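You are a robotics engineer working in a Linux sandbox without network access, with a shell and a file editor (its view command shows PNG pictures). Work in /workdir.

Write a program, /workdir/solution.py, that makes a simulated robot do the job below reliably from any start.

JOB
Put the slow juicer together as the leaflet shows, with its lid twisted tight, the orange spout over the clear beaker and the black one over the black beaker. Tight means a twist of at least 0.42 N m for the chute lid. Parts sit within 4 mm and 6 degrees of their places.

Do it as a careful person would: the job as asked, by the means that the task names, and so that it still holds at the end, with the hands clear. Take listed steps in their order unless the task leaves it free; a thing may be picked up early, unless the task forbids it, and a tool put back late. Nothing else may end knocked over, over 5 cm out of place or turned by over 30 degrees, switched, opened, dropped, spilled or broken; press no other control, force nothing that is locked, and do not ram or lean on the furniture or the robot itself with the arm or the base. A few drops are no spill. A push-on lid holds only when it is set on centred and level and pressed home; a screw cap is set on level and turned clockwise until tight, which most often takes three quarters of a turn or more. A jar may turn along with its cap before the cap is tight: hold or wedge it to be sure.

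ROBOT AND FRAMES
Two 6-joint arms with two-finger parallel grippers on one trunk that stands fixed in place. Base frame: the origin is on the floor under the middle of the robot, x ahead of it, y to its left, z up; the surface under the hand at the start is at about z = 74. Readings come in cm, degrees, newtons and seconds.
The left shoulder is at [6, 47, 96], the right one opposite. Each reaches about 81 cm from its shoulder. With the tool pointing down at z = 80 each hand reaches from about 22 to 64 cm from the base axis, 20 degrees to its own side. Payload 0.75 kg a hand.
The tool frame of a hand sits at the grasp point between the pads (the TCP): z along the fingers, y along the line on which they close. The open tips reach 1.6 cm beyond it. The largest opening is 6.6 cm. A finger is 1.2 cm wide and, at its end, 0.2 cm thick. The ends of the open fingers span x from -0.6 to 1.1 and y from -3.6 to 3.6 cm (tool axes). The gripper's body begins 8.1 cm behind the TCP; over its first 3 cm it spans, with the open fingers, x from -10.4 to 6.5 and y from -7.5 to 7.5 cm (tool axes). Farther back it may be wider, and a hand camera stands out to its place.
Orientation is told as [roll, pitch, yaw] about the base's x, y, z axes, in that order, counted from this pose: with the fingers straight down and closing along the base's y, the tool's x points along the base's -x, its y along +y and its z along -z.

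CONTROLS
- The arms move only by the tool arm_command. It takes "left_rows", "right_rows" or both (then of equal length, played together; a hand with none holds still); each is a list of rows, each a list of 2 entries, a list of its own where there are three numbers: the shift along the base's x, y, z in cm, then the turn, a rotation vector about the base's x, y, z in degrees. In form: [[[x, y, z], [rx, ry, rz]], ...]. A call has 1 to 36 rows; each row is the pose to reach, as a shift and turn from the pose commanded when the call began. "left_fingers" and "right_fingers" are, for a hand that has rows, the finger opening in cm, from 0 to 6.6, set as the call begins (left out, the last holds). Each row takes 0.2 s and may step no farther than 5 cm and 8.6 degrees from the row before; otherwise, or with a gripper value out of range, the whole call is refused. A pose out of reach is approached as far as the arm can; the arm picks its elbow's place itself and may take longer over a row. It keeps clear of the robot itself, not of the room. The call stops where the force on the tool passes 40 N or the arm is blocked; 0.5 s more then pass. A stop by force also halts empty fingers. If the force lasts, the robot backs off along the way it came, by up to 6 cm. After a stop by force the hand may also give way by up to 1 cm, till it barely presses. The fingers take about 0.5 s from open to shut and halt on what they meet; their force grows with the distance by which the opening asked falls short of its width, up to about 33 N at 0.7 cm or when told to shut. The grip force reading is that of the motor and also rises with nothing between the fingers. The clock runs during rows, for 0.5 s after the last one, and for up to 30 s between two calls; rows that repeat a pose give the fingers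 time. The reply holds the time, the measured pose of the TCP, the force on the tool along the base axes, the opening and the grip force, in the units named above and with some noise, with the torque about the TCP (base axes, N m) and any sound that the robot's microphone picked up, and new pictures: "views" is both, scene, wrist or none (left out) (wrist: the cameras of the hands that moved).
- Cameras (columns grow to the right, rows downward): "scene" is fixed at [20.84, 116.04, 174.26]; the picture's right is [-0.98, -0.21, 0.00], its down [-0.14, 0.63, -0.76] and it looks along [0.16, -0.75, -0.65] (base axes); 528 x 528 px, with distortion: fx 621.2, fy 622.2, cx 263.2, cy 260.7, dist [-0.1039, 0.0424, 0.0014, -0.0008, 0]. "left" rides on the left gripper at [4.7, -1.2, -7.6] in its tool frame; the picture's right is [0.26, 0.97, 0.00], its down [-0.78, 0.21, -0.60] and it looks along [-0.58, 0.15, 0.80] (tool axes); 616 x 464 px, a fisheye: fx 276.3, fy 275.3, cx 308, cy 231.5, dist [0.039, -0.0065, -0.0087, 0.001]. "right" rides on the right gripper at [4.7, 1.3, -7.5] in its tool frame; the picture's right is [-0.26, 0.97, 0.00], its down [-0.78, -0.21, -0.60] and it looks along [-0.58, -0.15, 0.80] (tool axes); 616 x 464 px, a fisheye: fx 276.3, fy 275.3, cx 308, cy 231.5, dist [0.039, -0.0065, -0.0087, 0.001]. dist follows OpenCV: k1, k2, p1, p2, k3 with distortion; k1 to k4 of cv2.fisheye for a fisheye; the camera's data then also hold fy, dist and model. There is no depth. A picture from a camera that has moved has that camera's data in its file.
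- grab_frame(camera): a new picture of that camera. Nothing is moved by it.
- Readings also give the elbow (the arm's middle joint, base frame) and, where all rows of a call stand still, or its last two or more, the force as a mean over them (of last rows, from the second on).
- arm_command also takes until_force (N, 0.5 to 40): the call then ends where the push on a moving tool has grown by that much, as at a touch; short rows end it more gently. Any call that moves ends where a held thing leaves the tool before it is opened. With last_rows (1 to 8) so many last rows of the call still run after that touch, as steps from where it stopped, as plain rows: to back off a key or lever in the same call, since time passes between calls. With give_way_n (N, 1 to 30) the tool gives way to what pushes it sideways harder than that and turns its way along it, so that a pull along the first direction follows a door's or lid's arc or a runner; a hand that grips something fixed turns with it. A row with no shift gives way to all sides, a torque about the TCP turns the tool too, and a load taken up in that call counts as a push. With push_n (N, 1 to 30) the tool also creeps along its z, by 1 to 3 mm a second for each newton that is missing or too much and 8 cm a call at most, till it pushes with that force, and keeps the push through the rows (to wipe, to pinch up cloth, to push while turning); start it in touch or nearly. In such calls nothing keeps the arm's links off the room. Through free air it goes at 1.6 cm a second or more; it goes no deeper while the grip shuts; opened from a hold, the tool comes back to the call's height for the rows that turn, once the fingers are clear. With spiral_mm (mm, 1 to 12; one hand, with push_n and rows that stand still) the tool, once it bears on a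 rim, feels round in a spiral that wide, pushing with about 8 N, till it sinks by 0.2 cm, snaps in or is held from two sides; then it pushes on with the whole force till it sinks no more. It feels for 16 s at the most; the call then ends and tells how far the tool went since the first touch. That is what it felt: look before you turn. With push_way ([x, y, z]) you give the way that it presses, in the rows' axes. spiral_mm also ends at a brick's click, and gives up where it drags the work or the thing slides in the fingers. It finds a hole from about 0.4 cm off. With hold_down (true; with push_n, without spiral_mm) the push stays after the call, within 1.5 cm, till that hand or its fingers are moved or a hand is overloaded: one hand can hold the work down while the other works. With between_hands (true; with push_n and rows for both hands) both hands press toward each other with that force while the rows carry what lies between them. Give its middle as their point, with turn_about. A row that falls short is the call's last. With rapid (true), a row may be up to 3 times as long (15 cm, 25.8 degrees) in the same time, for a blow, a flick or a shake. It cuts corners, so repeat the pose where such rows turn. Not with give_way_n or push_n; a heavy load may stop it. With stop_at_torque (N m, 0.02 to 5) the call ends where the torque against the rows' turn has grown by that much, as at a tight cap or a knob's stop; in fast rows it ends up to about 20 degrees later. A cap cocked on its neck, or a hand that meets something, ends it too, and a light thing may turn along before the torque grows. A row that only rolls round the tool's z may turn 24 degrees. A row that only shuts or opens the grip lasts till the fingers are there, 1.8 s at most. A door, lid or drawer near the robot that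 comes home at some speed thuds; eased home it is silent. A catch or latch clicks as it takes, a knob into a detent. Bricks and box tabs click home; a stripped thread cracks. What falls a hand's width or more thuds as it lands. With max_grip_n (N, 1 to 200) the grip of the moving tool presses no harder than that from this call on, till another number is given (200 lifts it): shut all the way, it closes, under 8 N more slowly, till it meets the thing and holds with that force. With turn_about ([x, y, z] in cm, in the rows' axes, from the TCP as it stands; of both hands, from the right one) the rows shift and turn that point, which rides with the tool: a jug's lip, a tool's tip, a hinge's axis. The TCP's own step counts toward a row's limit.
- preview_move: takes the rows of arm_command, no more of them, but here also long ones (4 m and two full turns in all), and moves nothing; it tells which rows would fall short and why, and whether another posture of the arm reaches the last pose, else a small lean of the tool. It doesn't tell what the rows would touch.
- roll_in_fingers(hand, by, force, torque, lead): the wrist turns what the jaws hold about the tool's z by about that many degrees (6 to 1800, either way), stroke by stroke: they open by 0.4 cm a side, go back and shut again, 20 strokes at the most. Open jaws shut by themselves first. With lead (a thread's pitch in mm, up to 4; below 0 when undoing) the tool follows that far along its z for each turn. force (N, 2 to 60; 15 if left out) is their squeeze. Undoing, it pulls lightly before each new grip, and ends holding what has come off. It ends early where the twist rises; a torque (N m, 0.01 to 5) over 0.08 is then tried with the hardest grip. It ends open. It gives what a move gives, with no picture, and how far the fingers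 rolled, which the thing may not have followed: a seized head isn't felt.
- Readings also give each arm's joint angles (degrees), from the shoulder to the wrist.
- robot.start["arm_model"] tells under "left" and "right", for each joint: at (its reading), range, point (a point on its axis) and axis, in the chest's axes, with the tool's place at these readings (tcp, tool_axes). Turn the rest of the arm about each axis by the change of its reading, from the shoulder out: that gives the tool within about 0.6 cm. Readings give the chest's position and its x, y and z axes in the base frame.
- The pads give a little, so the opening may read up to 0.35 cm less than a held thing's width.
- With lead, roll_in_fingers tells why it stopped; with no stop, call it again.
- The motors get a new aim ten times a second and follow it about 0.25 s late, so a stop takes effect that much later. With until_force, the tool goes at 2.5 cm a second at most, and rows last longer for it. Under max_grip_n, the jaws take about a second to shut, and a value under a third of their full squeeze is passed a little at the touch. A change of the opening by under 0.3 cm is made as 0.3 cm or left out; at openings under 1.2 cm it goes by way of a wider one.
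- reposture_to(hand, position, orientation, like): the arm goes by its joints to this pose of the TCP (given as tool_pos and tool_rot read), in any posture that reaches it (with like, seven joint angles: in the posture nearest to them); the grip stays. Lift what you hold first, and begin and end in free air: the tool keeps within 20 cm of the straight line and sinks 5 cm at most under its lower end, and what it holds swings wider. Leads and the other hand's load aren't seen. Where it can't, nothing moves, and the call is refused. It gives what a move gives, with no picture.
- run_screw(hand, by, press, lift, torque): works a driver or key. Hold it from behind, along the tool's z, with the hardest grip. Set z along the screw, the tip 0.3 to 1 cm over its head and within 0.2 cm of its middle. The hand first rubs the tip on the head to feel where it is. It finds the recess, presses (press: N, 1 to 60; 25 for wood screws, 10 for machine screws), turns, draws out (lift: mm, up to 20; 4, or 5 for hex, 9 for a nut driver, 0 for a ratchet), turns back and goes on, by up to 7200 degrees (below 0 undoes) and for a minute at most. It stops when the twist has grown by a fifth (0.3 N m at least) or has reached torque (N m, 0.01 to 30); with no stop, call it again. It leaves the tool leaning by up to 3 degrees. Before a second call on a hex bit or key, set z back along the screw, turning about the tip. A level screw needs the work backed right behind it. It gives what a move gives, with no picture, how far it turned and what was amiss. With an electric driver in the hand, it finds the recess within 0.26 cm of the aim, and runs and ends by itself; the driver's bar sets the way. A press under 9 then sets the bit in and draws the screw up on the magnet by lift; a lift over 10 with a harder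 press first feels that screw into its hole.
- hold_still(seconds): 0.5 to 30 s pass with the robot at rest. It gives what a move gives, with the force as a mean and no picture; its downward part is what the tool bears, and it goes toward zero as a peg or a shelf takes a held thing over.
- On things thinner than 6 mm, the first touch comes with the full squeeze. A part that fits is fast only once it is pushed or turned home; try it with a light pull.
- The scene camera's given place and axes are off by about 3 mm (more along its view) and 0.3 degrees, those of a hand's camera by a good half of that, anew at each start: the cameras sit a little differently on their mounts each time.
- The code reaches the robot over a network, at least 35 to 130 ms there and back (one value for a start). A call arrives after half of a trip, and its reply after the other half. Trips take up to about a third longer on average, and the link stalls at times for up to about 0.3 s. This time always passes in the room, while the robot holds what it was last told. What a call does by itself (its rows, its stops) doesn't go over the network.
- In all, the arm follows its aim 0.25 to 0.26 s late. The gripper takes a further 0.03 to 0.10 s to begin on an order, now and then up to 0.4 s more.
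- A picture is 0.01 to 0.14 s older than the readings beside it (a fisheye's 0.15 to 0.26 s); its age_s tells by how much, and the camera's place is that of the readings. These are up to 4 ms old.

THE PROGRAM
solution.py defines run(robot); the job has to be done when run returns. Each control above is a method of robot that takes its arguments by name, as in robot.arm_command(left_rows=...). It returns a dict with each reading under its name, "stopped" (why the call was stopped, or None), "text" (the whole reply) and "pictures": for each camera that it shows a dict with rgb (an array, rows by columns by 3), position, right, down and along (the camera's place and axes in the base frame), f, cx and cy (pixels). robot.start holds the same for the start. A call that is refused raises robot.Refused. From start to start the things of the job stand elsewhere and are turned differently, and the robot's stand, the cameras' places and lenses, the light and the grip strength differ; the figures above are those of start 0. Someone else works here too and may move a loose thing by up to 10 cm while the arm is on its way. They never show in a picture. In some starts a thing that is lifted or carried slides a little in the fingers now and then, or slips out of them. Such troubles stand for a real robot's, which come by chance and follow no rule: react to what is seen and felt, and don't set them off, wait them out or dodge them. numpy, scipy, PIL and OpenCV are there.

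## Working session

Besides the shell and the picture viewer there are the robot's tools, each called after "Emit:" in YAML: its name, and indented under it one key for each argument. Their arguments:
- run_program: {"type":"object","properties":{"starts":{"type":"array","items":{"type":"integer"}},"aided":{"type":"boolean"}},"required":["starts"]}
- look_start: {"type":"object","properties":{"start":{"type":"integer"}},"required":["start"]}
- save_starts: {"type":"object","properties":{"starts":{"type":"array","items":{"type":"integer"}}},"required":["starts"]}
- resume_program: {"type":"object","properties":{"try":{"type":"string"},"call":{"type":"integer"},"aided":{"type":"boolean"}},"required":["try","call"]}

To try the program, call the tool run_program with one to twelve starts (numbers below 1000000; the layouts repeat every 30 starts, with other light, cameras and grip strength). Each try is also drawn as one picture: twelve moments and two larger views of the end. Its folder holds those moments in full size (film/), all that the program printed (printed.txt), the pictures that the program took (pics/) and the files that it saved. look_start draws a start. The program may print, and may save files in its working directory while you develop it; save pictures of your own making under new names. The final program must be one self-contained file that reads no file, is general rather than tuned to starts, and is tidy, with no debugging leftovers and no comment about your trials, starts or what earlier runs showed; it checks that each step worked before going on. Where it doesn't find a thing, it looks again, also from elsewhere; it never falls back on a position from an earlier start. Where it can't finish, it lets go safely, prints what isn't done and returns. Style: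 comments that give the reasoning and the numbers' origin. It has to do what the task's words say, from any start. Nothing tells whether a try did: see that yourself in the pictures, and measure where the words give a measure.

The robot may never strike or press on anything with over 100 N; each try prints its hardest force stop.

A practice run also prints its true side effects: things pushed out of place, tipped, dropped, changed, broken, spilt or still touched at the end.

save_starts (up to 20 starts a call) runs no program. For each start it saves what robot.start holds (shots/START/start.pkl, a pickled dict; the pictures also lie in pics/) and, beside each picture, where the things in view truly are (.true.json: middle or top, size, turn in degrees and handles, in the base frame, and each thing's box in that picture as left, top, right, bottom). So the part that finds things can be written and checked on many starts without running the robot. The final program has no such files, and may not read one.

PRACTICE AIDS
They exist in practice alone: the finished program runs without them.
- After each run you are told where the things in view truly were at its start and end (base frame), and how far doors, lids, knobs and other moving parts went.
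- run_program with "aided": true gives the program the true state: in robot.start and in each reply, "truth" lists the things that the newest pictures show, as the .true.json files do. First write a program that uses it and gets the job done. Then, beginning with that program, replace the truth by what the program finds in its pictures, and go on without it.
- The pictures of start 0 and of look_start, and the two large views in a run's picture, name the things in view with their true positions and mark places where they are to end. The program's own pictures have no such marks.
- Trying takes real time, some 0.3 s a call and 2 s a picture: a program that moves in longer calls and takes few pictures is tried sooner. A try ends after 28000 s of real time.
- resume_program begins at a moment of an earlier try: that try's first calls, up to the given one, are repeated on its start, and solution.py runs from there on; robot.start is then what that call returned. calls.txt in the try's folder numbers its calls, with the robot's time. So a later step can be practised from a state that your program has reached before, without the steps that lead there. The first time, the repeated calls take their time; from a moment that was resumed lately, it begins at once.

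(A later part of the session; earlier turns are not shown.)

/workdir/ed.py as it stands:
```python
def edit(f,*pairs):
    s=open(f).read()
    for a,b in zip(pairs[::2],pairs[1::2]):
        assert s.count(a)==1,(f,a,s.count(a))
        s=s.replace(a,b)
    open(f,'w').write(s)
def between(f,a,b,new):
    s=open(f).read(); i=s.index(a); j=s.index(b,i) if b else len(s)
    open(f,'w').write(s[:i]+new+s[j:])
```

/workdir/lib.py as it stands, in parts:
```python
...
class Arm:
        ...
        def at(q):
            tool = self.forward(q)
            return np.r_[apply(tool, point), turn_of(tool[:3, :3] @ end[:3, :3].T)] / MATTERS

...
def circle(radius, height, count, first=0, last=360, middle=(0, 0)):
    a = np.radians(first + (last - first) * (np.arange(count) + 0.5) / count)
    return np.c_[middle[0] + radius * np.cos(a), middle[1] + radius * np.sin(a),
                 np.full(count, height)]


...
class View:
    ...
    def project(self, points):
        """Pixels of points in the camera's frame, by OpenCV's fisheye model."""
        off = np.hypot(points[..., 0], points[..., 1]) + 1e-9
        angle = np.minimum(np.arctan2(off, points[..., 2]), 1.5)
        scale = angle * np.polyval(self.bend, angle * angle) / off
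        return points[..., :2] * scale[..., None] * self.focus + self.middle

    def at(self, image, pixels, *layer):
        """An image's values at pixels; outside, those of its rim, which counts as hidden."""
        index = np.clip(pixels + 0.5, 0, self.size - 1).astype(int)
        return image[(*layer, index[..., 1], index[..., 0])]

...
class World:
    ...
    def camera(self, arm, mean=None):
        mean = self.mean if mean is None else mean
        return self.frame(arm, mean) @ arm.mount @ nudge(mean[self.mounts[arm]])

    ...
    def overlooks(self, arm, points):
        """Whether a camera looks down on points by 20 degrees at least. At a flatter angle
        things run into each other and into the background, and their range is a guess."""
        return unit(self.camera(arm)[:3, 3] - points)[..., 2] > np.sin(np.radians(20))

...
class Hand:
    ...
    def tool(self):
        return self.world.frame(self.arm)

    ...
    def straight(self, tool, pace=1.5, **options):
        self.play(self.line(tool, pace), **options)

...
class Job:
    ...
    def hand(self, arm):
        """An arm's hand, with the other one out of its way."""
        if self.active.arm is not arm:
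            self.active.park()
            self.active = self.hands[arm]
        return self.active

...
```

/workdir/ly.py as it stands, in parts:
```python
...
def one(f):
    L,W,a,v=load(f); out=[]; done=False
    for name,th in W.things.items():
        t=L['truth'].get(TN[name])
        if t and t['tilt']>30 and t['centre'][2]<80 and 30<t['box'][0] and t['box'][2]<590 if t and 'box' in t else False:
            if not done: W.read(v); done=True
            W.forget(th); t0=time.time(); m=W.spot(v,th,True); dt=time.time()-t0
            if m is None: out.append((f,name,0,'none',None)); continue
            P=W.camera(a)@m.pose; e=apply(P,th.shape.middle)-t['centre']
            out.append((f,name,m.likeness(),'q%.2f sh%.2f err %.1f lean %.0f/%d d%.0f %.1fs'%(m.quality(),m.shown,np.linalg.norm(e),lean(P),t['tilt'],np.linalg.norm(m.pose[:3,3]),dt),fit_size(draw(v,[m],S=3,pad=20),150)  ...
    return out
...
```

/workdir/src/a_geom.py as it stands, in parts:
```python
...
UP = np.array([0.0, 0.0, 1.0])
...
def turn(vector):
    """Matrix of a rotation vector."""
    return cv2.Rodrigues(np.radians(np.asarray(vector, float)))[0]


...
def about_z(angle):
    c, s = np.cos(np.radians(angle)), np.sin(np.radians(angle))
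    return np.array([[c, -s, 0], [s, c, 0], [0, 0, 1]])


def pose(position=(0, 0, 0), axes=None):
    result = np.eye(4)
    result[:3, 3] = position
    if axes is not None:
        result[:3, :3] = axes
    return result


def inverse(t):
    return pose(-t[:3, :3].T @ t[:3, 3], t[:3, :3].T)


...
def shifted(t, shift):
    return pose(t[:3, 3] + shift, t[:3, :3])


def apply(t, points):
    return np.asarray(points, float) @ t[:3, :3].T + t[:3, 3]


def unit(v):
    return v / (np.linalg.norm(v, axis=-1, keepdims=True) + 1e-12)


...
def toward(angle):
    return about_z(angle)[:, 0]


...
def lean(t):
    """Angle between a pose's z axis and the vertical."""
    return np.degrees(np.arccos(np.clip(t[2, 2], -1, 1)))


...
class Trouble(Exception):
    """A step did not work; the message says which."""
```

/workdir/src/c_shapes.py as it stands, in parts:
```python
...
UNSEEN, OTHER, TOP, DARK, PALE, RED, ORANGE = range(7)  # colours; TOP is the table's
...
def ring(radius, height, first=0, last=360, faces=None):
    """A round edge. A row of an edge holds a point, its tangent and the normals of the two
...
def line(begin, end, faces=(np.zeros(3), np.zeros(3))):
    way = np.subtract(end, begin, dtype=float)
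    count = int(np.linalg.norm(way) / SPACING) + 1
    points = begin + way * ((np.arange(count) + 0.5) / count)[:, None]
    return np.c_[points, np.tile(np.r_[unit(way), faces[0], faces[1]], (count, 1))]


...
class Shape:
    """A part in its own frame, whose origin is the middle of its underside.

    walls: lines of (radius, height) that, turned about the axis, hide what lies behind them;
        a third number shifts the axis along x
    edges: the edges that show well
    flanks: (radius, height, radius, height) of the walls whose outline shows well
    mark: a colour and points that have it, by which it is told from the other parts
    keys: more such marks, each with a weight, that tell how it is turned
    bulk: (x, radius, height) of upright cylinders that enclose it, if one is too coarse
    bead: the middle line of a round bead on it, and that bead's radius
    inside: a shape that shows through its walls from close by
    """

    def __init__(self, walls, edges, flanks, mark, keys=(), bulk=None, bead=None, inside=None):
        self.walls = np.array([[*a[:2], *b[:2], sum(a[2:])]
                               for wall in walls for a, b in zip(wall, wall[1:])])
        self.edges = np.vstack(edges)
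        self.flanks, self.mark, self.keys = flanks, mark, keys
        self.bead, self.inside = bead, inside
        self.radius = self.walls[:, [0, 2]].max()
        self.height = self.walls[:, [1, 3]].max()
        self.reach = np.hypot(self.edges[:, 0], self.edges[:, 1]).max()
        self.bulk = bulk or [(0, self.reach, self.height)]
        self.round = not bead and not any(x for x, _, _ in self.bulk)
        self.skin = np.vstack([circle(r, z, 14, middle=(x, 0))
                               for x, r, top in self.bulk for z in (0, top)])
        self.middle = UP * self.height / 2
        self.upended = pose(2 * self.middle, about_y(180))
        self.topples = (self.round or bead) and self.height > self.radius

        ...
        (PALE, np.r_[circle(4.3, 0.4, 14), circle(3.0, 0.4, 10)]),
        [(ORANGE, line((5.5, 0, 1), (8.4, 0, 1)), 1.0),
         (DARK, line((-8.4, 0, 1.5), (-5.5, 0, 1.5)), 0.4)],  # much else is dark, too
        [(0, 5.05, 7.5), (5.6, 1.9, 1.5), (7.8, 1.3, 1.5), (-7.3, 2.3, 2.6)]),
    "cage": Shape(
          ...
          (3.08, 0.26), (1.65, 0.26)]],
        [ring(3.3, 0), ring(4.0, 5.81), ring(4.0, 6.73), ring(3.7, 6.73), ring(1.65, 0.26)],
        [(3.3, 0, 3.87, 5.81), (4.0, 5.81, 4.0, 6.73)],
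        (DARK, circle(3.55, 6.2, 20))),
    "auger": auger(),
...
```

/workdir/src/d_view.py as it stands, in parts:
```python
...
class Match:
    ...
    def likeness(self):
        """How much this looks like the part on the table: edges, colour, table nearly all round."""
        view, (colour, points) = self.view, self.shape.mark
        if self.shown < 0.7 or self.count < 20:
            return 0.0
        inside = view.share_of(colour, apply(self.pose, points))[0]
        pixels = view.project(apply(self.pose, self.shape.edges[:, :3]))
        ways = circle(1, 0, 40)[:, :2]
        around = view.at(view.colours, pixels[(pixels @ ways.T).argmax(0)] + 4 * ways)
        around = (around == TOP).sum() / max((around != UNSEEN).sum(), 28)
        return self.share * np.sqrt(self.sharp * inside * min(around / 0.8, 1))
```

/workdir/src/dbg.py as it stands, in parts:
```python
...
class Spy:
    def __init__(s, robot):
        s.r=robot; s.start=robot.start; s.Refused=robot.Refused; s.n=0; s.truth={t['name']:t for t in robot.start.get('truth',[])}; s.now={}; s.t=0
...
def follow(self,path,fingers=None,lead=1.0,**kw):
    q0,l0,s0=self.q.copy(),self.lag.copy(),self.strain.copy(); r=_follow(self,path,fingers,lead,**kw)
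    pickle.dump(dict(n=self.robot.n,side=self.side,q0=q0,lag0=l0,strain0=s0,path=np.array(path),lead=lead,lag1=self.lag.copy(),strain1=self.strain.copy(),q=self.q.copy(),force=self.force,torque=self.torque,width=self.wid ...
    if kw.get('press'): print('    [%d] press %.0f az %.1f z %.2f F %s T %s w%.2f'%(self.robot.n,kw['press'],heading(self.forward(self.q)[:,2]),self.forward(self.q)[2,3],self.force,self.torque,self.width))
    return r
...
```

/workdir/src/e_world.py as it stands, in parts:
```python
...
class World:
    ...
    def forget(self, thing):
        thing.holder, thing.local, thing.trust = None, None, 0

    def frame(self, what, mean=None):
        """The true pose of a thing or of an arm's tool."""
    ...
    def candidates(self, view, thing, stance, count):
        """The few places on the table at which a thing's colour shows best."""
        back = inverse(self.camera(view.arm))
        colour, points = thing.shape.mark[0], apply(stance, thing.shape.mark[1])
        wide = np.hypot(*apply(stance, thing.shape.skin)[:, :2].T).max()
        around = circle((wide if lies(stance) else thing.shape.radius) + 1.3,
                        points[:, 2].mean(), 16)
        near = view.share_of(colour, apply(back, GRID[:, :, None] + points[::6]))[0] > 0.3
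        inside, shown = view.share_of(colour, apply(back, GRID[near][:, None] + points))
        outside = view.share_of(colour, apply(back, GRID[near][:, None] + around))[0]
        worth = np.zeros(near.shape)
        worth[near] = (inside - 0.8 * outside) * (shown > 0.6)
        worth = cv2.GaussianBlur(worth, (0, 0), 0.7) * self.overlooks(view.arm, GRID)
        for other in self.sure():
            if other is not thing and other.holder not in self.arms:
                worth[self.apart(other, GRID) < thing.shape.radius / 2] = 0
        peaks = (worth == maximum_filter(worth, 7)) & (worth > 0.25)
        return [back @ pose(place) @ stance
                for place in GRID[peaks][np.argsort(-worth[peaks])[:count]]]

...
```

```bash
cd /workdir && python - <<'EOF'
from ed import *
edit('ly.py',"""if t and t['tilt']>30 and t['centre'][2]<80 and 30<t['box'][0] and t['box'][2]<590 if t and 'box' in t else False:""",
"""if t and t['tilt']>30 and t['centre'][2]<80 and W.overlooks(a,np.array(t['centre'])) and v.at(v.free,v.project(apply(inverse(W.camera(a)),t['centre']+circle(3.5,0,8)))).all():""","fs[::2]","fs")
EOF
export OMP_NUM_THREADS=1 OPENBLAS_NUM_THREADS=1; rm -f v/a.png; timeout 570 python ly.py 018 | tail -n +2 | head -100
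```

```text
34 042 pulp beaker 0.66 q0.95 sh1.00 err 0.4 lean 90/91 d37 1.1s
34 059 juice beaker 0.80 q0.85 sh1.00 err 1.3 lean 92/90 d36 1.4s
34 077 pulp beaker 0.53 q0.91 sh1.00 err 0.5 lean 90/91 d44 1.3s
34 081 pulp beaker 0.43 q0.81 sh0.99 err 0.4 lean 89/91 d34 1.2s
34 109 strainer 0.45 q0.64 sh1.00 err 7.5 lean 8/170 d46 1.5s
34 112 juice beaker 0.88 q0.92 sh1.00 err 0.7 lean 94/90 d31 1.6s
34 112 strainer 0.34 q0.72 sh1.00 err 3.1 lean 9/170 d43 1.4s
34 115 juice beaker 0.94 q0.95 sh1.00 err 0.6 lean 94/90 d27 1.7s
34 125 pulp beaker 0.74 q0.94 sh1.00 err 1.9 lean 90/91 d84 1.3s
34 125 juice beaker 0.99 q0.99 sh1.00 err 0.6 lean 94/90 d45 1.4s
34 125 strainer 0.45 q0.65 sh1.00 err 46.3 lean 1/170 d93 1.4s
34 129 strainer 0.35 q0.69 sh0.90 err 8.8 lean 82/170 d43 1.4s
34 138 strainer 0.33 q0.62 sh0.91 err 6.5 lean 85/170 d43 1.4s
34 147 strainer 0.33 q0.60 sh0.94 err 5.6 lean 85/170 d42 1.5s
34 160 juice beaker 0.42 q0.64 sh0.86 err 2.7 lean 91/90 d58 1.5s
34 160 strainer 0.32 q0.59 sh0.92 err 11.2 lean 173/170 d54 1.6s
34 177 pulp beaker 0.70 q0.92 sh1.00 err 1.2 lean 90/91 d97 1.3s
34 177 strainer 0.40 q0.73 sh1.00 err 3.8 lean 5/170 d67 1.4s
34 177 pusher 0.83 q0.89 sh1.00 err 0.6 lean 84/85 d39 1.4s
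36 043 pulp beaker 0.75 q0.94 sh1.00 err 0.8 lean 90/90 d39 1.3s
36 100 pulp beaker 0.62 q0.95 sh1.00 err 0.8 lean 89/90 d43 1.3s
36 130 strainer 0.47 q0.93 sh1.00 err 1.4 lean 177/180 d55 1.4s
36 148 pulp beaker 0.44 q0.90 sh1.00 err 52.5 lean 4/90 d69 1.2s
36 148 strainer 0.33 q0.74 sh1.00 err 8.0 lean 1/180 d85 1.4s
36 180 strainer 0.28 q0.74 sh1.00 err 6.9 lean 1/180 d74 1.3s
36 180 funnel 0.40 q0.57 sh1.00 err 3.4 lean 1/180 d43 0.1s
36 184 strainer 0.44 q0.92 sh0.95 err 1.2 lean 176/180 d41 1.2s
38 126 juice beaker 0.91 q0.96 sh1.00 err 0.6 lean 89/90 d49 1.3s
38 126 strainer 0.49 q0.64 sh1.00 err 2.6 lean 83/180 d41 1.3s
38 130 juice beaker 0.67 q0.78 sh1.00 err 15.8 lean 87/90 d35 1.4s
38 130 strainer 0.35 q0.75 sh1.00 err 5.4 lean 3/180 d43 1.3s
38 143 juice beaker 0.87 q0.93 sh1.00 err 0.8 lean 90/90 d58 1.4s
38 143 strainer 0.50 q0.71 sh1.00 err 7.6 lean 3/180 d58 1.4s
38 176 strainer 0.33 q0.62 sh1.00 err 3.8 lean 82/180 d77 1.5s
42 173 pusher 0.87 q0.91 sh1.00 err 0.5 lean 84/85 d37 1.4s
```

View /workdir/v/a.png

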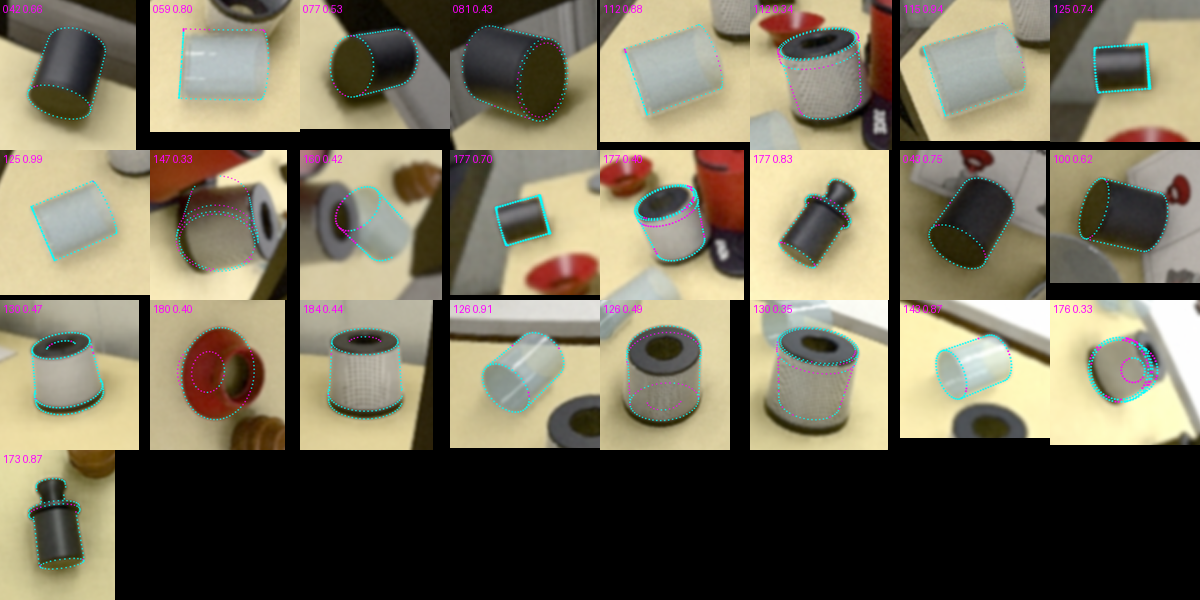

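```bash
cd /workdir && cat > /tmp/p10.py <<'EOF'
from ed import *
edit('src/c_shapes.py',
"    def __init__(self, walls, edges, flanks, mark, keys=(), bulk=None, bead=None, inside=None):",
"    def __init__(self, walls, edges, flanks, mark,\n                 sole=None, keys=(), bulk=None, bead=None, inside=None):",
"self.flanks, self.mark, self.keys = flanks, mark, keys","self.flanks, self.mark, self.sole, self.keys = flanks, mark, sole or mark, keys",
"    keys: more such marks","    sole: the mark as seen from beneath, if that differs\n    keys: more such marks",
"""        [(ORANGE, line((5.5, 0, 1), (8.4, 0, 1)), 1.0),
         (DARK, line((-8.4, 0, 1.5), (-5.5, 0, 1.5)), 0.4)],  # much else is dark, too
        [(0, 5.05""","""        keys=[(ORANGE, line((5.5, 0, 1), (8.4, 0, 1)), 1.0),
              (DARK, line((-8.4, 0, 1.5), (-5.5, 0, 1.5)), 0.4)],  # much else is dark, too
        bulk=[(0, 5.05""",
"ring(3.7, 6.73), ring(1.65, 0.26)],","ring(3.7, 6.73), ring(1.65, 0.26),\n         ring(1.65, 0, faces=(180, -90))],",
"(DARK, circle(3.55, 6.2, 20))),","(DARK, circle(3.55, 6.2, 20)), sole=(DARK, circle(2.5, 0, 20))),")
edit('src/d_view.py',"        view, (colour, points) = self.view, self.shape.mark\n","        view, beneath = self.view, inverse(self.pose)[2, 3] < 0\n        colour, points = self.shape.sole if beneath else self.shape.mark\n")
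edit('src/e_world.py',"        colour, points = thing.shape.mark[0], apply(stance, thing.shape.mark[1])\n","        colour, points = thing.shape.sole if lean(stance) > 150 else thing.shape.mark\n        points = apply(stance, points)\n")
EOF
python /tmp/p10.py; cat > src/drop_hook.txt <<'EOF'

# injected mishaps: the first carry of these parts ends with the part tipped out of the hand
DROP={'pulp beaker','juice beaker','strainer','auger','pusher'}
_set_down=Job.set_down
def set_down(self,thing,leg):
    if thing.name not in DROP: return _set_down(self,thing,leg)
    DROP.discard(thing.name); hand=self.active; dice=np.random.default_rng(int(abs(hand.arm.q[0])*1000))
    way=unit((self.world.frame(self.base)[:3,3]-hand.tool[:3,3])*[1,1,0]) @ about_z(dice.uniform(-70,70))
    tip=turn(toward(dice.uniform(0,360))*(0 if thing.name=='strainer' else 28))
    for k in (1,-1,0):
        try:
            t=hand.tool; hand.straight(pose(t[:3,3]+(9 if thing.name=='strainer' else 3)*UP,(tip if k==1 else tip.T if k else np.eye(3))@t[:3,:3]),pace=3); break
        except Trouble: pass
    hand.arm.follow(hand.line(shifted(hand.tool,4*way),1.5),fingers=min(hand.arm.width+1.6,6.6))
    self.world.forget(thing); print('INJECTED DROP',thing.name); raise Trouble('dropped')
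Job.set_down=set_down
EOF
./build.sh src/dbg.py src/drop_hook.txt; export OMP_NUM_THREADS=1 OPENBLAS_NUM_THREADS=1; python ly.py 018 | grep strainer; python seq.py strainer 016 017
```

```text
34 109 strainer 0.75 q0.85 sh1.00 err 0.5 lean 172/170 d32 1.5s
34 112 strainer 0.66 q0.90 sh1.00 err 0.3 lean 171/170 d37 1.5s
34 125 strainer 0.89 q0.93 sh1.00 err 0.5 lean 171/170 d49 1.5s
34 129 strainer 0.38 q0.72 sh0.89 err 9.7 lean 85/170 d44 1.5s
34 138 strainer 0.19 q0.50 sh0.83 err 3.6 lean 88/170 d38 1.5s
34 147 strainer 0.33 q0.60 sh0.95 err 5.8 lean 85/170 d42 1.7s
34 160 strainer 0.41 q0.94 sh0.85 err 0.6 lean 170/170 d44 1.6s
34 177 strainer 0.79 q0.93 sh1.00 err 0.9 lean 171/170 d61 1.6s
36 130 strainer 0.88 q0.94 sh1.00 err 1.3 lean 177/180 d55 1.5s
36 148 strainer 0.68 q0.88 sh1.00 err 1.9 lean 179/180 d76 1.5s
36 180 strainer 0.73 q0.91 sh1.00 err 1.8 lean 178/180 d66 1.5s
36 184 strainer 0.78 q0.91 sh0.95 err 1.1 lean 177/180 d41 1.4s
38 126 strainer 0.90 q0.93 sh1.00 err 0.5 lean 179/180 d38 1.5s
38 130 strainer 0.89 q0.94 sh1.00 err 0.8 lean 180/180 d34 1.5s
38 143 strainer 0.90 q0.92 sh1.00 err 0.6 lean 178/180 d46 1.5s
38 176 strainer 0.32 q0.61 sh1.00 err 3.4 lean 85/180 d76 1.6s
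strainer     n23 mean [-0.07 -0.01 -0.03] sd [0.08 0.08 0.06] q [0.79 0.82 0.88] 016-45:242 t38(-0.21,-0.28) 017-61:247 t53(-0.23,-0.08)
```

Emit:
run_program:
  starts: [31,33,35,37,39,41]
  aided: true

```text
start 31: the program ran to its end; ended at 44 s after 25 calls; force stops 0; side effects: none; picture: runs/019_start31/film.png
truly, at the start (base frame, cm): juice beaker middle [29.0, -25.7, 77.3], turned -127.0 degrees; pulp beaker middle [55.3, 64.7, 77.3], turned 173.0 degrees; shaft seal middle [24.4, 34.2, 74.5], turned 156.0 degrees; juicing chamber middle [44.2, 46.1, 77.7], turned -89.0 degrees; wiper cage middle [28.4, 7.2, 77.2], turned -78.0 degrees; strainer cone middle [63.0, -15.5, 77.4], turned 102.0 degrees; auger middle [44.5, -0.9, 77.8], turned 155.0 degrees; feed funnel middle [57.1, 26.5, 75.7], turned 86.0 degrees; food pusher middle [53.9, 13.0, 77.9], turned 22.0 degrees; chute lid middle [36.2, 64.5, 77.3], turned 55.0 degrees; slow juicer base middle [43.0, 18.0, 80.7], turned -90.0 degrees
truly, at the end (base frame, cm): juice beaker middle [29.0, -25.7, 77.3], turned -127.0 degrees; pulp beaker middle [55.3, 64.7, 77.3], turned 173.0 degrees; shaft seal middle [24.4, 34.2, 74.5], turned 156.0 degrees; juicing chamber middle [44.2, 46.1, 77.7], turned -89.0 degrees; wiper cage middle [28.4, 7.2, 77.2], turned -78.0 degrees; strainer cone middle [63.0, -15.5, 77.4], turned 102.0 degrees; auger middle [44.5, -0.9, 77.8], turned 155.0 degrees; feed funnel middle [57.1, 26.5, 75.7], turned 86.0 degrees; food pusher middle [53.9, 13.0, 77.9], turned 22.0 degrees; chute lid middle [36.2, 64.5, 77.3], turned 55.0 degrees
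END calls 25 t 44

start 33: the program ran to its end; ended at 47 s after 25 calls; force stops 0; side effects: none; picture: runs/019_start33/film.png
truly, at the start (base frame, cm): juice beaker middle [29.7, -36.1, 77.3], turned -119.0 degrees; pulp beaker middle [47.8, 45.2, 77.3], turned 22.0 degrees; shaft seal middle [58.3, 13.8, 74.5], turned 93.0 degrees; juicing chamber middle [48.7, 27.0, 77.7], turned -90.0 degrees; wiper cage middle [66.9, -13.4, 77.2], turned 83.0 degrees; strainer cone middle [41.0, -42.1, 77.4], turned -85.0 degrees; auger middle [35.6, -5.8, 77.8], turned -102.0 degrees; feed funnel middle [33.4, 32.3, 75.7], turned 151.0 degrees; food pusher middle [52.3, -36.0, 77.9], turned 93.0 degrees; chute lid middle [35.6, 52.2, 77.3], turned -106.0 degrees
truly, at the end (base frame, cm): juice beaker middle [29.7, -36.1, 77.3], turned -119.0 degrees; pulp beaker middle [47.8, 45.2, 77.3], turned 22.0 degrees; shaft seal middle [58.3, 13.8, 74.5], turned 93.0 degrees; juicing chamber middle [48.7, 27.0, 77.7], turned -90.0 degrees; wiper cage middle [66.9, -13.4, 77.2], turned 83.0 degrees; strainer cone middle [41.0, -42.1, 77.4], turned -85.0 degrees; auger middle [35.6, -5.8, 77.8], turned -102.0 degrees; feed funnel middle [33.4, 32.3, 75.7], turned 151.0 degrees; food pusher middle [52.3, -36.0, 77.9], turned 93.0 degrees; chute lid middle [35.6, 52.2, 77.3], turned -106.0 degrees
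END calls 25 t 46

start 35: the program ran to its end; ended at 46 s after 25 calls; force stops 0; side effects: none; picture: runs/019_start35/film.png
truly, at the start (base frame, cm): juice beaker middle [62.2, -34.0, 77.3], turned -143.0 degrees; pulp beaker middle [58.9, 50.4, 77.3], turned -2.0 degrees; shaft seal middle [38.8, 14.2, 74.5], turned -20.0 degrees; juicing chamber middle [56.4, 30.7, 77.7], turned -85.0 degrees; wiper cage middle [38.0, 0.9, 77.2], turned -61.0 degrees; strainer cone middle [49.9, -29.9, 77.4], turned 53.0 degrees; auger middle [55.3, -18.7, 77.8], turned -18.0 degrees; feed funnel middle [42.7, 27.0, 75.7], turned 165.0 degrees; food pusher middle [64.6, -17.4, 77.9], turned -173.0 degrees; chute lid middle [36.6, 45.9, 77.3], turned 6.0 degrees; slow juicer base middle [53.0, 3.0, 80.7], turned -90.0 degrees
truly, at the end (base frame, cm): juice beaker middle [62.2, -34.0, 77.3], turned -143.0 degrees; pulp beaker middle [58.9, 50.4, 77.3], turned -2.0 degrees; shaft seal middle [38.8, 14.2, 74.5], turned -20.0 degrees; juicing chamber middle [56.4, 30.7, 77.7], turned -85.0 degrees; wiper cage middle [38.0, 0.9, 77.2], turned -61.0 degrees; strainer cone middle [49.9, -29.9, 77.4], turned 53.0 degrees; auger middle [55.3, -18.7, 77.8], turned -18.0 degrees; feed funnel middle [42.7, 27.0, 75.7], turned 165.0 degrees; food pusher middle [64.6, -17.4, 77.9], turned -173.0 degrees; chute lid middle [36.6, 45.9, 77.3], turned 6.0 degrees
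END calls 25 t 46

start 37: the program ran to its end; ended at 48 s after 25 calls; force stops 0; side effects: none; picture: runs/019_start37/film.png
truly, at the start (base frame, cm): juice beaker middle [30.8, -30.8, 77.3], turned 161.0 degrees; pulp beaker middle [61.1, 41.6, 77.3], turned -108.0 degrees; shaft seal middle [33.4, 30.8, 74.5], turned -47.0 degrees; juicing chamber middle [55.8, 24.4, 77.7], turned -122.0 degrees; wiper cage middle [48.8, -28.9, 77.2], turned -138.0 degrees; strainer cone middle [67.9, -13.1, 77.4], turned -104.0 degrees; auger middle [41.3, -50.4, 77.8], turned 129.0 degrees; feed funnel middle [32.5, 11.7, 75.7], turned -118.0 degrees; food pusher middle [34.0, -12.4, 77.9], turned 130.0 degrees; chute lid middle [46.4, 46.9, 77.3], turned -138.0 degrees; slow juicer base middle [48.0, -2.0, 80.7], turned -90.0 degrees
truly, at the end (base frame, cm): juice beaker middle [30.8, -30.8, 77.3], turned 161.0 degrees; pulp beaker middle [61.1, 41.6, 77.3], turned -108.0 degrees; shaft seal middle [33.4, 30.8, 74.5], turned -47.0 degrees; juicing chamber middle [55.8, 24.4, 77.7], turned -122.0 degrees; wiper cage middle [48.8, -28.9, 77.2], turned -138.0 degrees; strainer cone middle [67.9, -13.1, 77.4], turned -104.0 degrees; auger middle [41.3, -50.4, 77.8], turned 129.0 degrees; feed funnel middle [32.5, 11.7, 75.7], turned -118.0 degrees; food pusher middle [34.0, -12.4, 77.9], turned 130.0 degrees; chute lid middle [46.4, 46.9, 77.3], turned -138.0 degrees
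END calls 25 t 48

start 39: the program ran to its end; ended at 44 s after 25 calls; force stops 0; side effects: none; picture: runs/019_start39/film.png
truly, at the start (base frame, cm): juice beaker middle [26.1, -30.3, 77.3], turned 103.0 degrees; pulp beaker middle [54.9, 38.9, 77.3], turned 111.0 degrees; shaft seal middle [30.4, 28.7, 74.5], turned 152.0 degrees; juicing chamber middle [44.0, 23.4, 77.7], turned -99.0 degrees; wiper cage middle [60.6, -17.5, 77.2], turned -46.0 degrees; strainer cone middle [48.4, -36.0, 77.4], turned -57.0 degrees; auger middle [30.6, -46.3, 77.8], turned 55.0 degrees; feed funnel middle [28.6, 13.2, 75.7], turned -127.0 degrees; food pusher middle [30.6, -7.8, 77.9], turned -138.0 degrees; chute lid middle [31.2, 42.2, 77.3], turned -83.0 degrees; slow juicer base middle [43.0, -2.0, 80.7], turned -90.0 degrees
truly, at the end (base frame, cm): juice beaker middle [26.1, -30.3, 77.3], turned 103.0 degrees; pulp beaker middle [54.9, 38.9, 77.3], turned 111.0 degrees; shaft seal middle [30.4, 28.7, 74.5], turned 152.0 degrees; juicing chamber middle [44.0, 23.4, 77.7], turned -99.0 degrees; wiper cage middle [60.6, -17.5, 77.2], turned -46.0 degrees; strainer cone middle [48.4, -36.0, 77.4], turned -57.0 degrees; auger middle [30.6, -46.3, 77.8], turned 55.0 degrees; feed funnel middle [28.6, 13.2, 75.7], turned -127.0 degrees; food pusher middle [30.6, -7.8, 77.9], turned -138.0 degrees; chute lid middle [31.2, 42.2, 77.3], turned -83.0 degrees; slow juicer base middle [43.0, -2.0, 80.7], turned -90.0 degrees
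END calls 25 t 44

start 41: the program ran to its end; ended at 48 s after 25 calls; force stops 0; side effects: none; picture: runs/019_start41/film.png
truly, at the start (base frame, cm): juice beaker middle [33.7, -23.9, 77.3], turned 98.0 degrees; pulp beaker middle [44.8, 66.0, 77.3], turned 65.0 degrees; shaft seal middle [59.4, 59.2, 74.5], turned -70.0 degrees; juicing chamber middle [47.6, 34.7, 77.7], turned 1.0 degrees; wiper cage middle [25.4, 18.5, 77.2], turned 179.0 degrees; strainer cone middle [47.7, -20.3, 77.4], turned -168.0 degrees; auger middle [28.3, -14.4, 77.8], turned 28.0 degrees; feed funnel middle [28.9, 34.7, 75.7], turned -1.0 degrees; food pusher middle [43.8, -6.8, 77.9], turned 63.0 degrees; chute lid middle [30.8, 50.8, 77.3], turned 81.0 degrees; slow juicer base middle [43.0, 13.0, 80.7], turned -90.0 degrees
truly, at the end (base frame, cm): juice beaker middle [33.7, -23.9, 77.3], turned 98.0 degrees; pulp beaker middle [44.8, 66.0, 77.3], turned 65.0 degrees; shaft seal middle [59.4, 59.2, 74.5], turned -70.0 degrees; juicing chamber middle [47.6, 34.7, 77.7], turned 1.0 degrees; wiper cage middle [25.4, 18.5, 77.2], turned 179.0 degrees; strainer cone middle [47.7, -20.3, 77.4], turned -168.0 degrees; auger middle [28.3, -14.4, 77.8], turned 28.0 degrees; feed funnel middle [28.9, 34.7, 75.7], turned -1.0 degrees; food pusher middle [43.8, -6.8, 77.9], turned 63.0 degrees; chute lid middle [30.8, 50.8, 77.3], turned 81.0 degrees
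END calls 25 t 48
```

```bash
cd /workdir && tail -14 runs/019_start31/log.txt
```

```text
  File "solution.py", line 1811, in fit
    leg = self.planner.next_leg(thing)
  File "solution.py", line 1980, in next_leg
    leg=_next(self,thing); FOCUS[0]=thing.name; t0,t1=leg.taking,leg.setting
  File "solution.py", line 1446, in next_leg
    holds = self.holds(thing, self.grip(thing))
  File "solution.py", line 1379, in holds
    for hold in grip.holds(thing.shape, lies(self.world.frame(thing)))]
                ~~~~~~~~~~^^^^^^^^^^^^^^^^^^^^^^^^^^^^^^^^^^^^^^^^^^^^
  File "solution.py", line 1198, in holds
    for tilt in self.tilts + (66, 73) * (lying and not self.wall):
                             ~~~~~~~~~^~~~~~~~~~~~~~~~~~~~~~~~~~~
TypeError: can't multiply sequence by non-int of type 'numpy.bool'
END calls 25 t 44
```

```bash
cd /workdir && ls && ls src old && wc -l src/*.py && cat build.sh && cat src/drop_hook.txt && cat src/dbg.py
```

```text
aimerr.py
aug.py
build.sh
bund.py
bund2.py
bundle.py
cam.py
data.py
dev.py
dims.py
dl.py
ed.py
ev.py
fing.py
fit0.py
fr2.py
fr3.py
fric.py
hist.py
hyp.py
kin.py
leaf.py
lib.py
ly.py
mont.py
mv.py
old
one.py
pics
pl.py
refit.py
replay.py
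rf.py
rf2.py
rp.py
runs
scale.py
scale2.py
seat.py
seq.py
shots
slip.py
sm.sh
solution.py
src
start0
surv.py
t1.py
t10.py
t11.py
t12.py
t13.py
t14.py
t2.py
t3.py
t4.py
t5.py
t6.py
t7.py
t8.py
t9.py
truth.py
v
why.py
zoom.py
old:
lib_015.py
lib_016.py
src_016
src_017
src_1
src_1930

src:
a_geom.py
b_arm.py
c_shapes.py
d_view.py
dbg.py
drop_exp.txt
drop_hook.txt
e1.py
e2.py
e3.py
e4.py
e5.py
e6.py
e_world.py
explib.py
f_plan.py
g_hand.py
h_job.py
   105 src/a_geom.py
   189 src/b_arm.py
   283 src/c_shapes.py
   219 src/d_view.py
   100 src/dbg.py
    39 src/e1.py
    43 src/e2.py
    16 src/e3.py
     4 src/e4.py
     6 src/e5.py
    24 src/e6.py
   375 src/e_world.py
    68 src/explib.py
   312 src/f_plan.py
   100 src/g_hand.py
   347 src/h_job.py
  2230 total
#!/bin/bash
# build.sh [extra files]  -> solution.py ; lib.py = without extras
cd /workdir; cat src/[a-z]_*.py > lib.py; cat lib.py "$@" > solution.py

# injected mishaps: the first carry of these parts ends with the part tipped out of the hand
DROP={'pulp beaker','juice beaker','strainer','auger','pusher'}
_set_down=Job.set_down
def set_down(self,thing,leg):
    if thing.name not in DROP: return _set_down(self,thing,leg)
    DROP.discard(thing.name); hand=self.active; dice=np.random.default_rng(int(abs(hand.arm.q[0])*1000))
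    way=unit((self.world.frame(self.base)[:3,3]-hand.tool[:3,3])*[1,1,0]) @ about_z(dice.uniform(-70,70))
    tip=turn(toward(dice.uniform(0,360))*(0 if thing.name=='strainer' else 28))
    for k in (1,-1,0):
        try:
            t=hand.tool; hand.straight(pose(t[:3,3]+(9 if thing.name=='strainer' else 3)*UP,(tip if k==1 else tip.T if k else np.eye(3))@t[:3,:3]),pace=3); break
        except Trouble: pass
    hand.arm.follow(hand.line(shifted(hand.tool,4*way),1.5),fingers=min(hand.arm.width+1.6,6.6))
    self.world.forget(thing); print('INJECTED DROP',thing.name); raise Trouble('dropped')
Job.set_down=set_down


# ================= development hooks
import pickle, traceback
np.set_printoptions(precision=2, suppress=True, linewidth=200, floatmode='fixed')
TN={'juice beaker':'juice beaker','pulp beaker':'pulp beaker','seal':'shaft seal','chamber':'juicing chamber','cage':'wiper cage','strainer':'strainer cone','auger':'auger','funnel':'feed funnel','pusher':'food pusher','lid':'chute lid','base':'slow juicer base'}
class Spy:
    def __init__(s, robot):
        s.r=robot; s.start=robot.start; s.Refused=robot.Refused; s.n=0; s.truth={t['name']:t for t in robot.start.get('truth',[])}; s.now={}; s.t=0
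    def __getattr__(s, name):
        def call(**kw):
            rep=getattr(s.r,name)(**kw); s.n+=1; s.t=rep.get('t',s.t); s.last=rep
            if rep.get('stopped'): print('  [%d] STOPPED'%s.n, rep['stopped'])
            for k in rep:
                if 'reach' in k or 'sound' in k or 'hear' in k: print('  [%d] NOTE'%s.n,k,rep[k])
            if name=='grab_frame':
                s.picture=rep['pictures'][kw['camera']]; s.now={t['name']:t for t in rep.get('truth',[])}; s.truth.update(s.now)
            return rep
        return call
def freeze(world):
    name=lambda h: None if h is None else getattr(h,'side',None) or h.name
    return dict(mean=world.mean.copy(),cover=world.cover.copy(),bare=np.packbits(world.bare),q={a.side:(a.q.copy(),a.width,a.lag.copy(),a.mount,world.last[a]) for a in world.arms},things={n:(name(t.holder),t.local) for n,t in world.things.items()},trust={n:t.trust for n,t in world.things.items()})
def thaw(world,st):
    arms={a.side:a for a in world.arms}; world.mean=st['mean'].copy(); world.cover=st['cover'].copy(); world.bare=np.unpackbits(st['bare'])[:world.bare.size].reshape(world.bare.shape)>0
    for s,(q,w,lag,mount,last) in st['q'].items(): a=arms[s]; a.q,a.width,a.lag,a.mount=q,w,lag,mount; world.last[a]=last
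    for n,(h,l) in st['things'].items(): world.things[n].holder=arms.get(h) or world.things.get(h); world.things[n].local=l; world.things[n].trust=st.get('trust',{}).get(n,.9*(l is not None))
def true_foot(spy,n):
    t=spy.truth.get(TN[n]); return None if t is None else np.array(t['centre'])
FOCUS=[None]
_read=World.read
def read(self,view,focus=None):
    spy=view.arm.robot; st=freeze(self); fits=_read(self,view,focus)
    if isinstance(spy,Spy) and spy.n:
        pickle.dump(dict(state=st,side=view.arm.side,picture=spy.picture,truth=spy.now,asked=focus and focus.name,focus=FOCUS[0]),open('look%03d.pkl'%spy.n,'wb'))
        out='  [%d] t%.0f look %s:'%(spy.n,spy.t,view.arm.side[0])+' '.join('%s%.0f/%.0f'%(t.name[:4],100*f.share,100*f.sharp) for t,f in fits.items() if t.holder is not None or t.name in('base',FOCUS[0]))
        th=self.things.get(FOCUS[0]); b=self.things['base']
        if th is not None and th.local is not None and b.local is not None:
            mid=lambda t:apply(self.frame(t),UP*t.shape.height/2)
            rel=mid(th)-mid(b); out+=' | rel %s lean %.1f'%(rel+UP*6.75,lean(self.frame(th)))
            if TN[th.name] in spy.now and TN['base'] in spy.truth:
                t=spy.now[TN[th.name]]; out+=' err %s truelean %s'%(rel-(np.array(t['centre'])-true_foot(spy,'base')),t['tilt'])
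                if not th.shape.round: out+=' yaw %.1f/%s'%(heading(self.frame(th)[:,0]),t['yaw'])
            if th.holder is view.arm: out+=' w%.2f'%view.arm.width
            if FOCUS[0]=='lid' and 'juicing chamber' in spy.now: c=spy.now['juicing chamber']; out+=' | cham %s y%s t%s est y%.1f lid %s y%s'%(c['centre'],c['yaw'],c['tilt'],heading(self.frame(self.things['chamber'])[:,0]),spy.truth['chute lid']['centre'],spy.truth['chute lid']['yaw'])
        print(out)
    return fits
World.read=read
_next=Planner.next_leg
def next_leg(self,thing):
    leg=_next(self,thing); FOCUS[0]=thing.name; t0,t1=leg.taking,leg.setting
    print('== [%d] %s: %s tilt %d az %d>%d cost %.1f %s'%(leg.arm.robot.n,thing.name,leg.arm.side,round(180-lean(leg.hold)),heading(t0[:,2]),heading(t1[:,2]),leg.cost,'' if leg.spot is None else leg.spot[:2,3]))
    pickle.dump(dict(freeze(self.world),truth=leg.arm.robot.truth),open('state%03d.pkl'%leg.arm.robot.n,'wb'))
    return leg
Planner.next_leg=next_leg

MOVES=[]
_follow=Arm.follow
def follow(self,path,fingers=None,lead=1.0,**kw):
    q0,l0,s0=self.q.copy(),self.lag.copy(),self.strain.copy(); r=_follow(self,path,fingers,lead,**kw)
    pickle.dump(dict(n=self.robot.n,side=self.side,q0=q0,lag0=l0,strain0=s0,path=np.array(path),lead=lead,lag1=self.lag.copy(),strain1=self.strain.copy(),q=self.q.copy(),force=self.force,torque=self.torque,width=self.width,grip=self.squeeze,stopped=r,short=False,kw=kw),open('moves.pkl','ab'))
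    if kw.get('press'): print('    [%d] press %.0f az %.1f z %.2f F %s T %s w%.2f'%(self.robot.n,kw['press'],heading(self.forward(self.q)[:,2]),self.forward(self.q)[2,3],self.force,self.torque,self.width))
    return r
Arm.follow=follow
def resumed(robot,run,call):
    spy=Spy(robot); now=robot.start; spy.start=pickle.load(open('/workdir/shots/0/start.pkl','rb')); job=Job(spy); spy.n=call
    st=pickle.load(open('/workdir/runs/%s/state%03d.pkl'%(run,call),'rb')); thaw(job.world,st); spy.truth=st.get('truth',{})
    job.active=min(job.hands.values(),key=lambda h:abs(h.tool[1,3]))
    return job

_lower=Job.lower
def lower(self,leg,lowest,aside):
    hand=self.active; log=[]; step=hand.step
    def spy(tool,foot,**kw): step(tool,foot,**kw); m=hand.miss(tool,foot); log.append('%.1f(%.0f,%.0f,%.0f|%.0f)'%(self.height(leg),*(10*m),hand.arm.force[2]))
    hand.step=spy
    try: _lower(self,leg,lowest,aside)
    finally: del hand.step; print('   [%d] down'%hand.arm.robot.n,aside,' '.join(log),'F',hand.arm.force)
Job.lower=lower
_seated=Job.seated
def seated(self,thing):
    ok=_seated(self,thing); off=self.offset(thing); m=UP*thing.shape.height/2; t=self.active.arm.robot.truth.get(TN[thing.name],{})
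    print('   %s %s off %s lean %.1f yaw %.1f | true %s tilt %s yaw %s'%('SEATED' if ok else 'NOT SEATED',thing.name,apply(off,m)-m,lean(off),heading(off[:,0]),t.get('centre'),t.get('tilt'),t.get('yaw'))); return ok
Job.seated=seated
_stroke=Planner.stroke
def stroke(self,lid):
    leg,arc=_stroke(self,lid); print('== [%d] stroke %s tilt %d az %d arc %d cost %.1f'%(leg.arm.robot.n,leg.arm.side,round(180-lean(leg.taking)),heading(leg.taking[:,2]),arc,leg.cost))
    pickle.dump(dict(freeze(self.world),truth=leg.arm.robot.truth),open('state%03d.pkl'%leg.arm.robot.n,'wb')); return leg,arc
Planner.stroke=stroke

_wind=Job.wind_in
def wind_in(self,leg,aside):
    h=self.height(leg); _wind(self,leg,aside); print('   [%d] wind %.1f > %.1f'%(self.active.arm.robot.n,h,self.height(leg)))
Job.wind_in=wind_in
import sys
_run=run
def run(robot):
    out=sys.stdout; sys.stdout=open('log.txt','w',buffering=1); spy=Spy(robot)
    try: _run(spy)
    except Exception: traceback.print_exc(file=sys.stdout)
    print('END calls %d t %.0f'%(spy.n,spy.t)); sys.stdout=out
    L=open('log.txt').read().split('\n'); print('\n'.join(l[:90] for l in L[-2:]))
```

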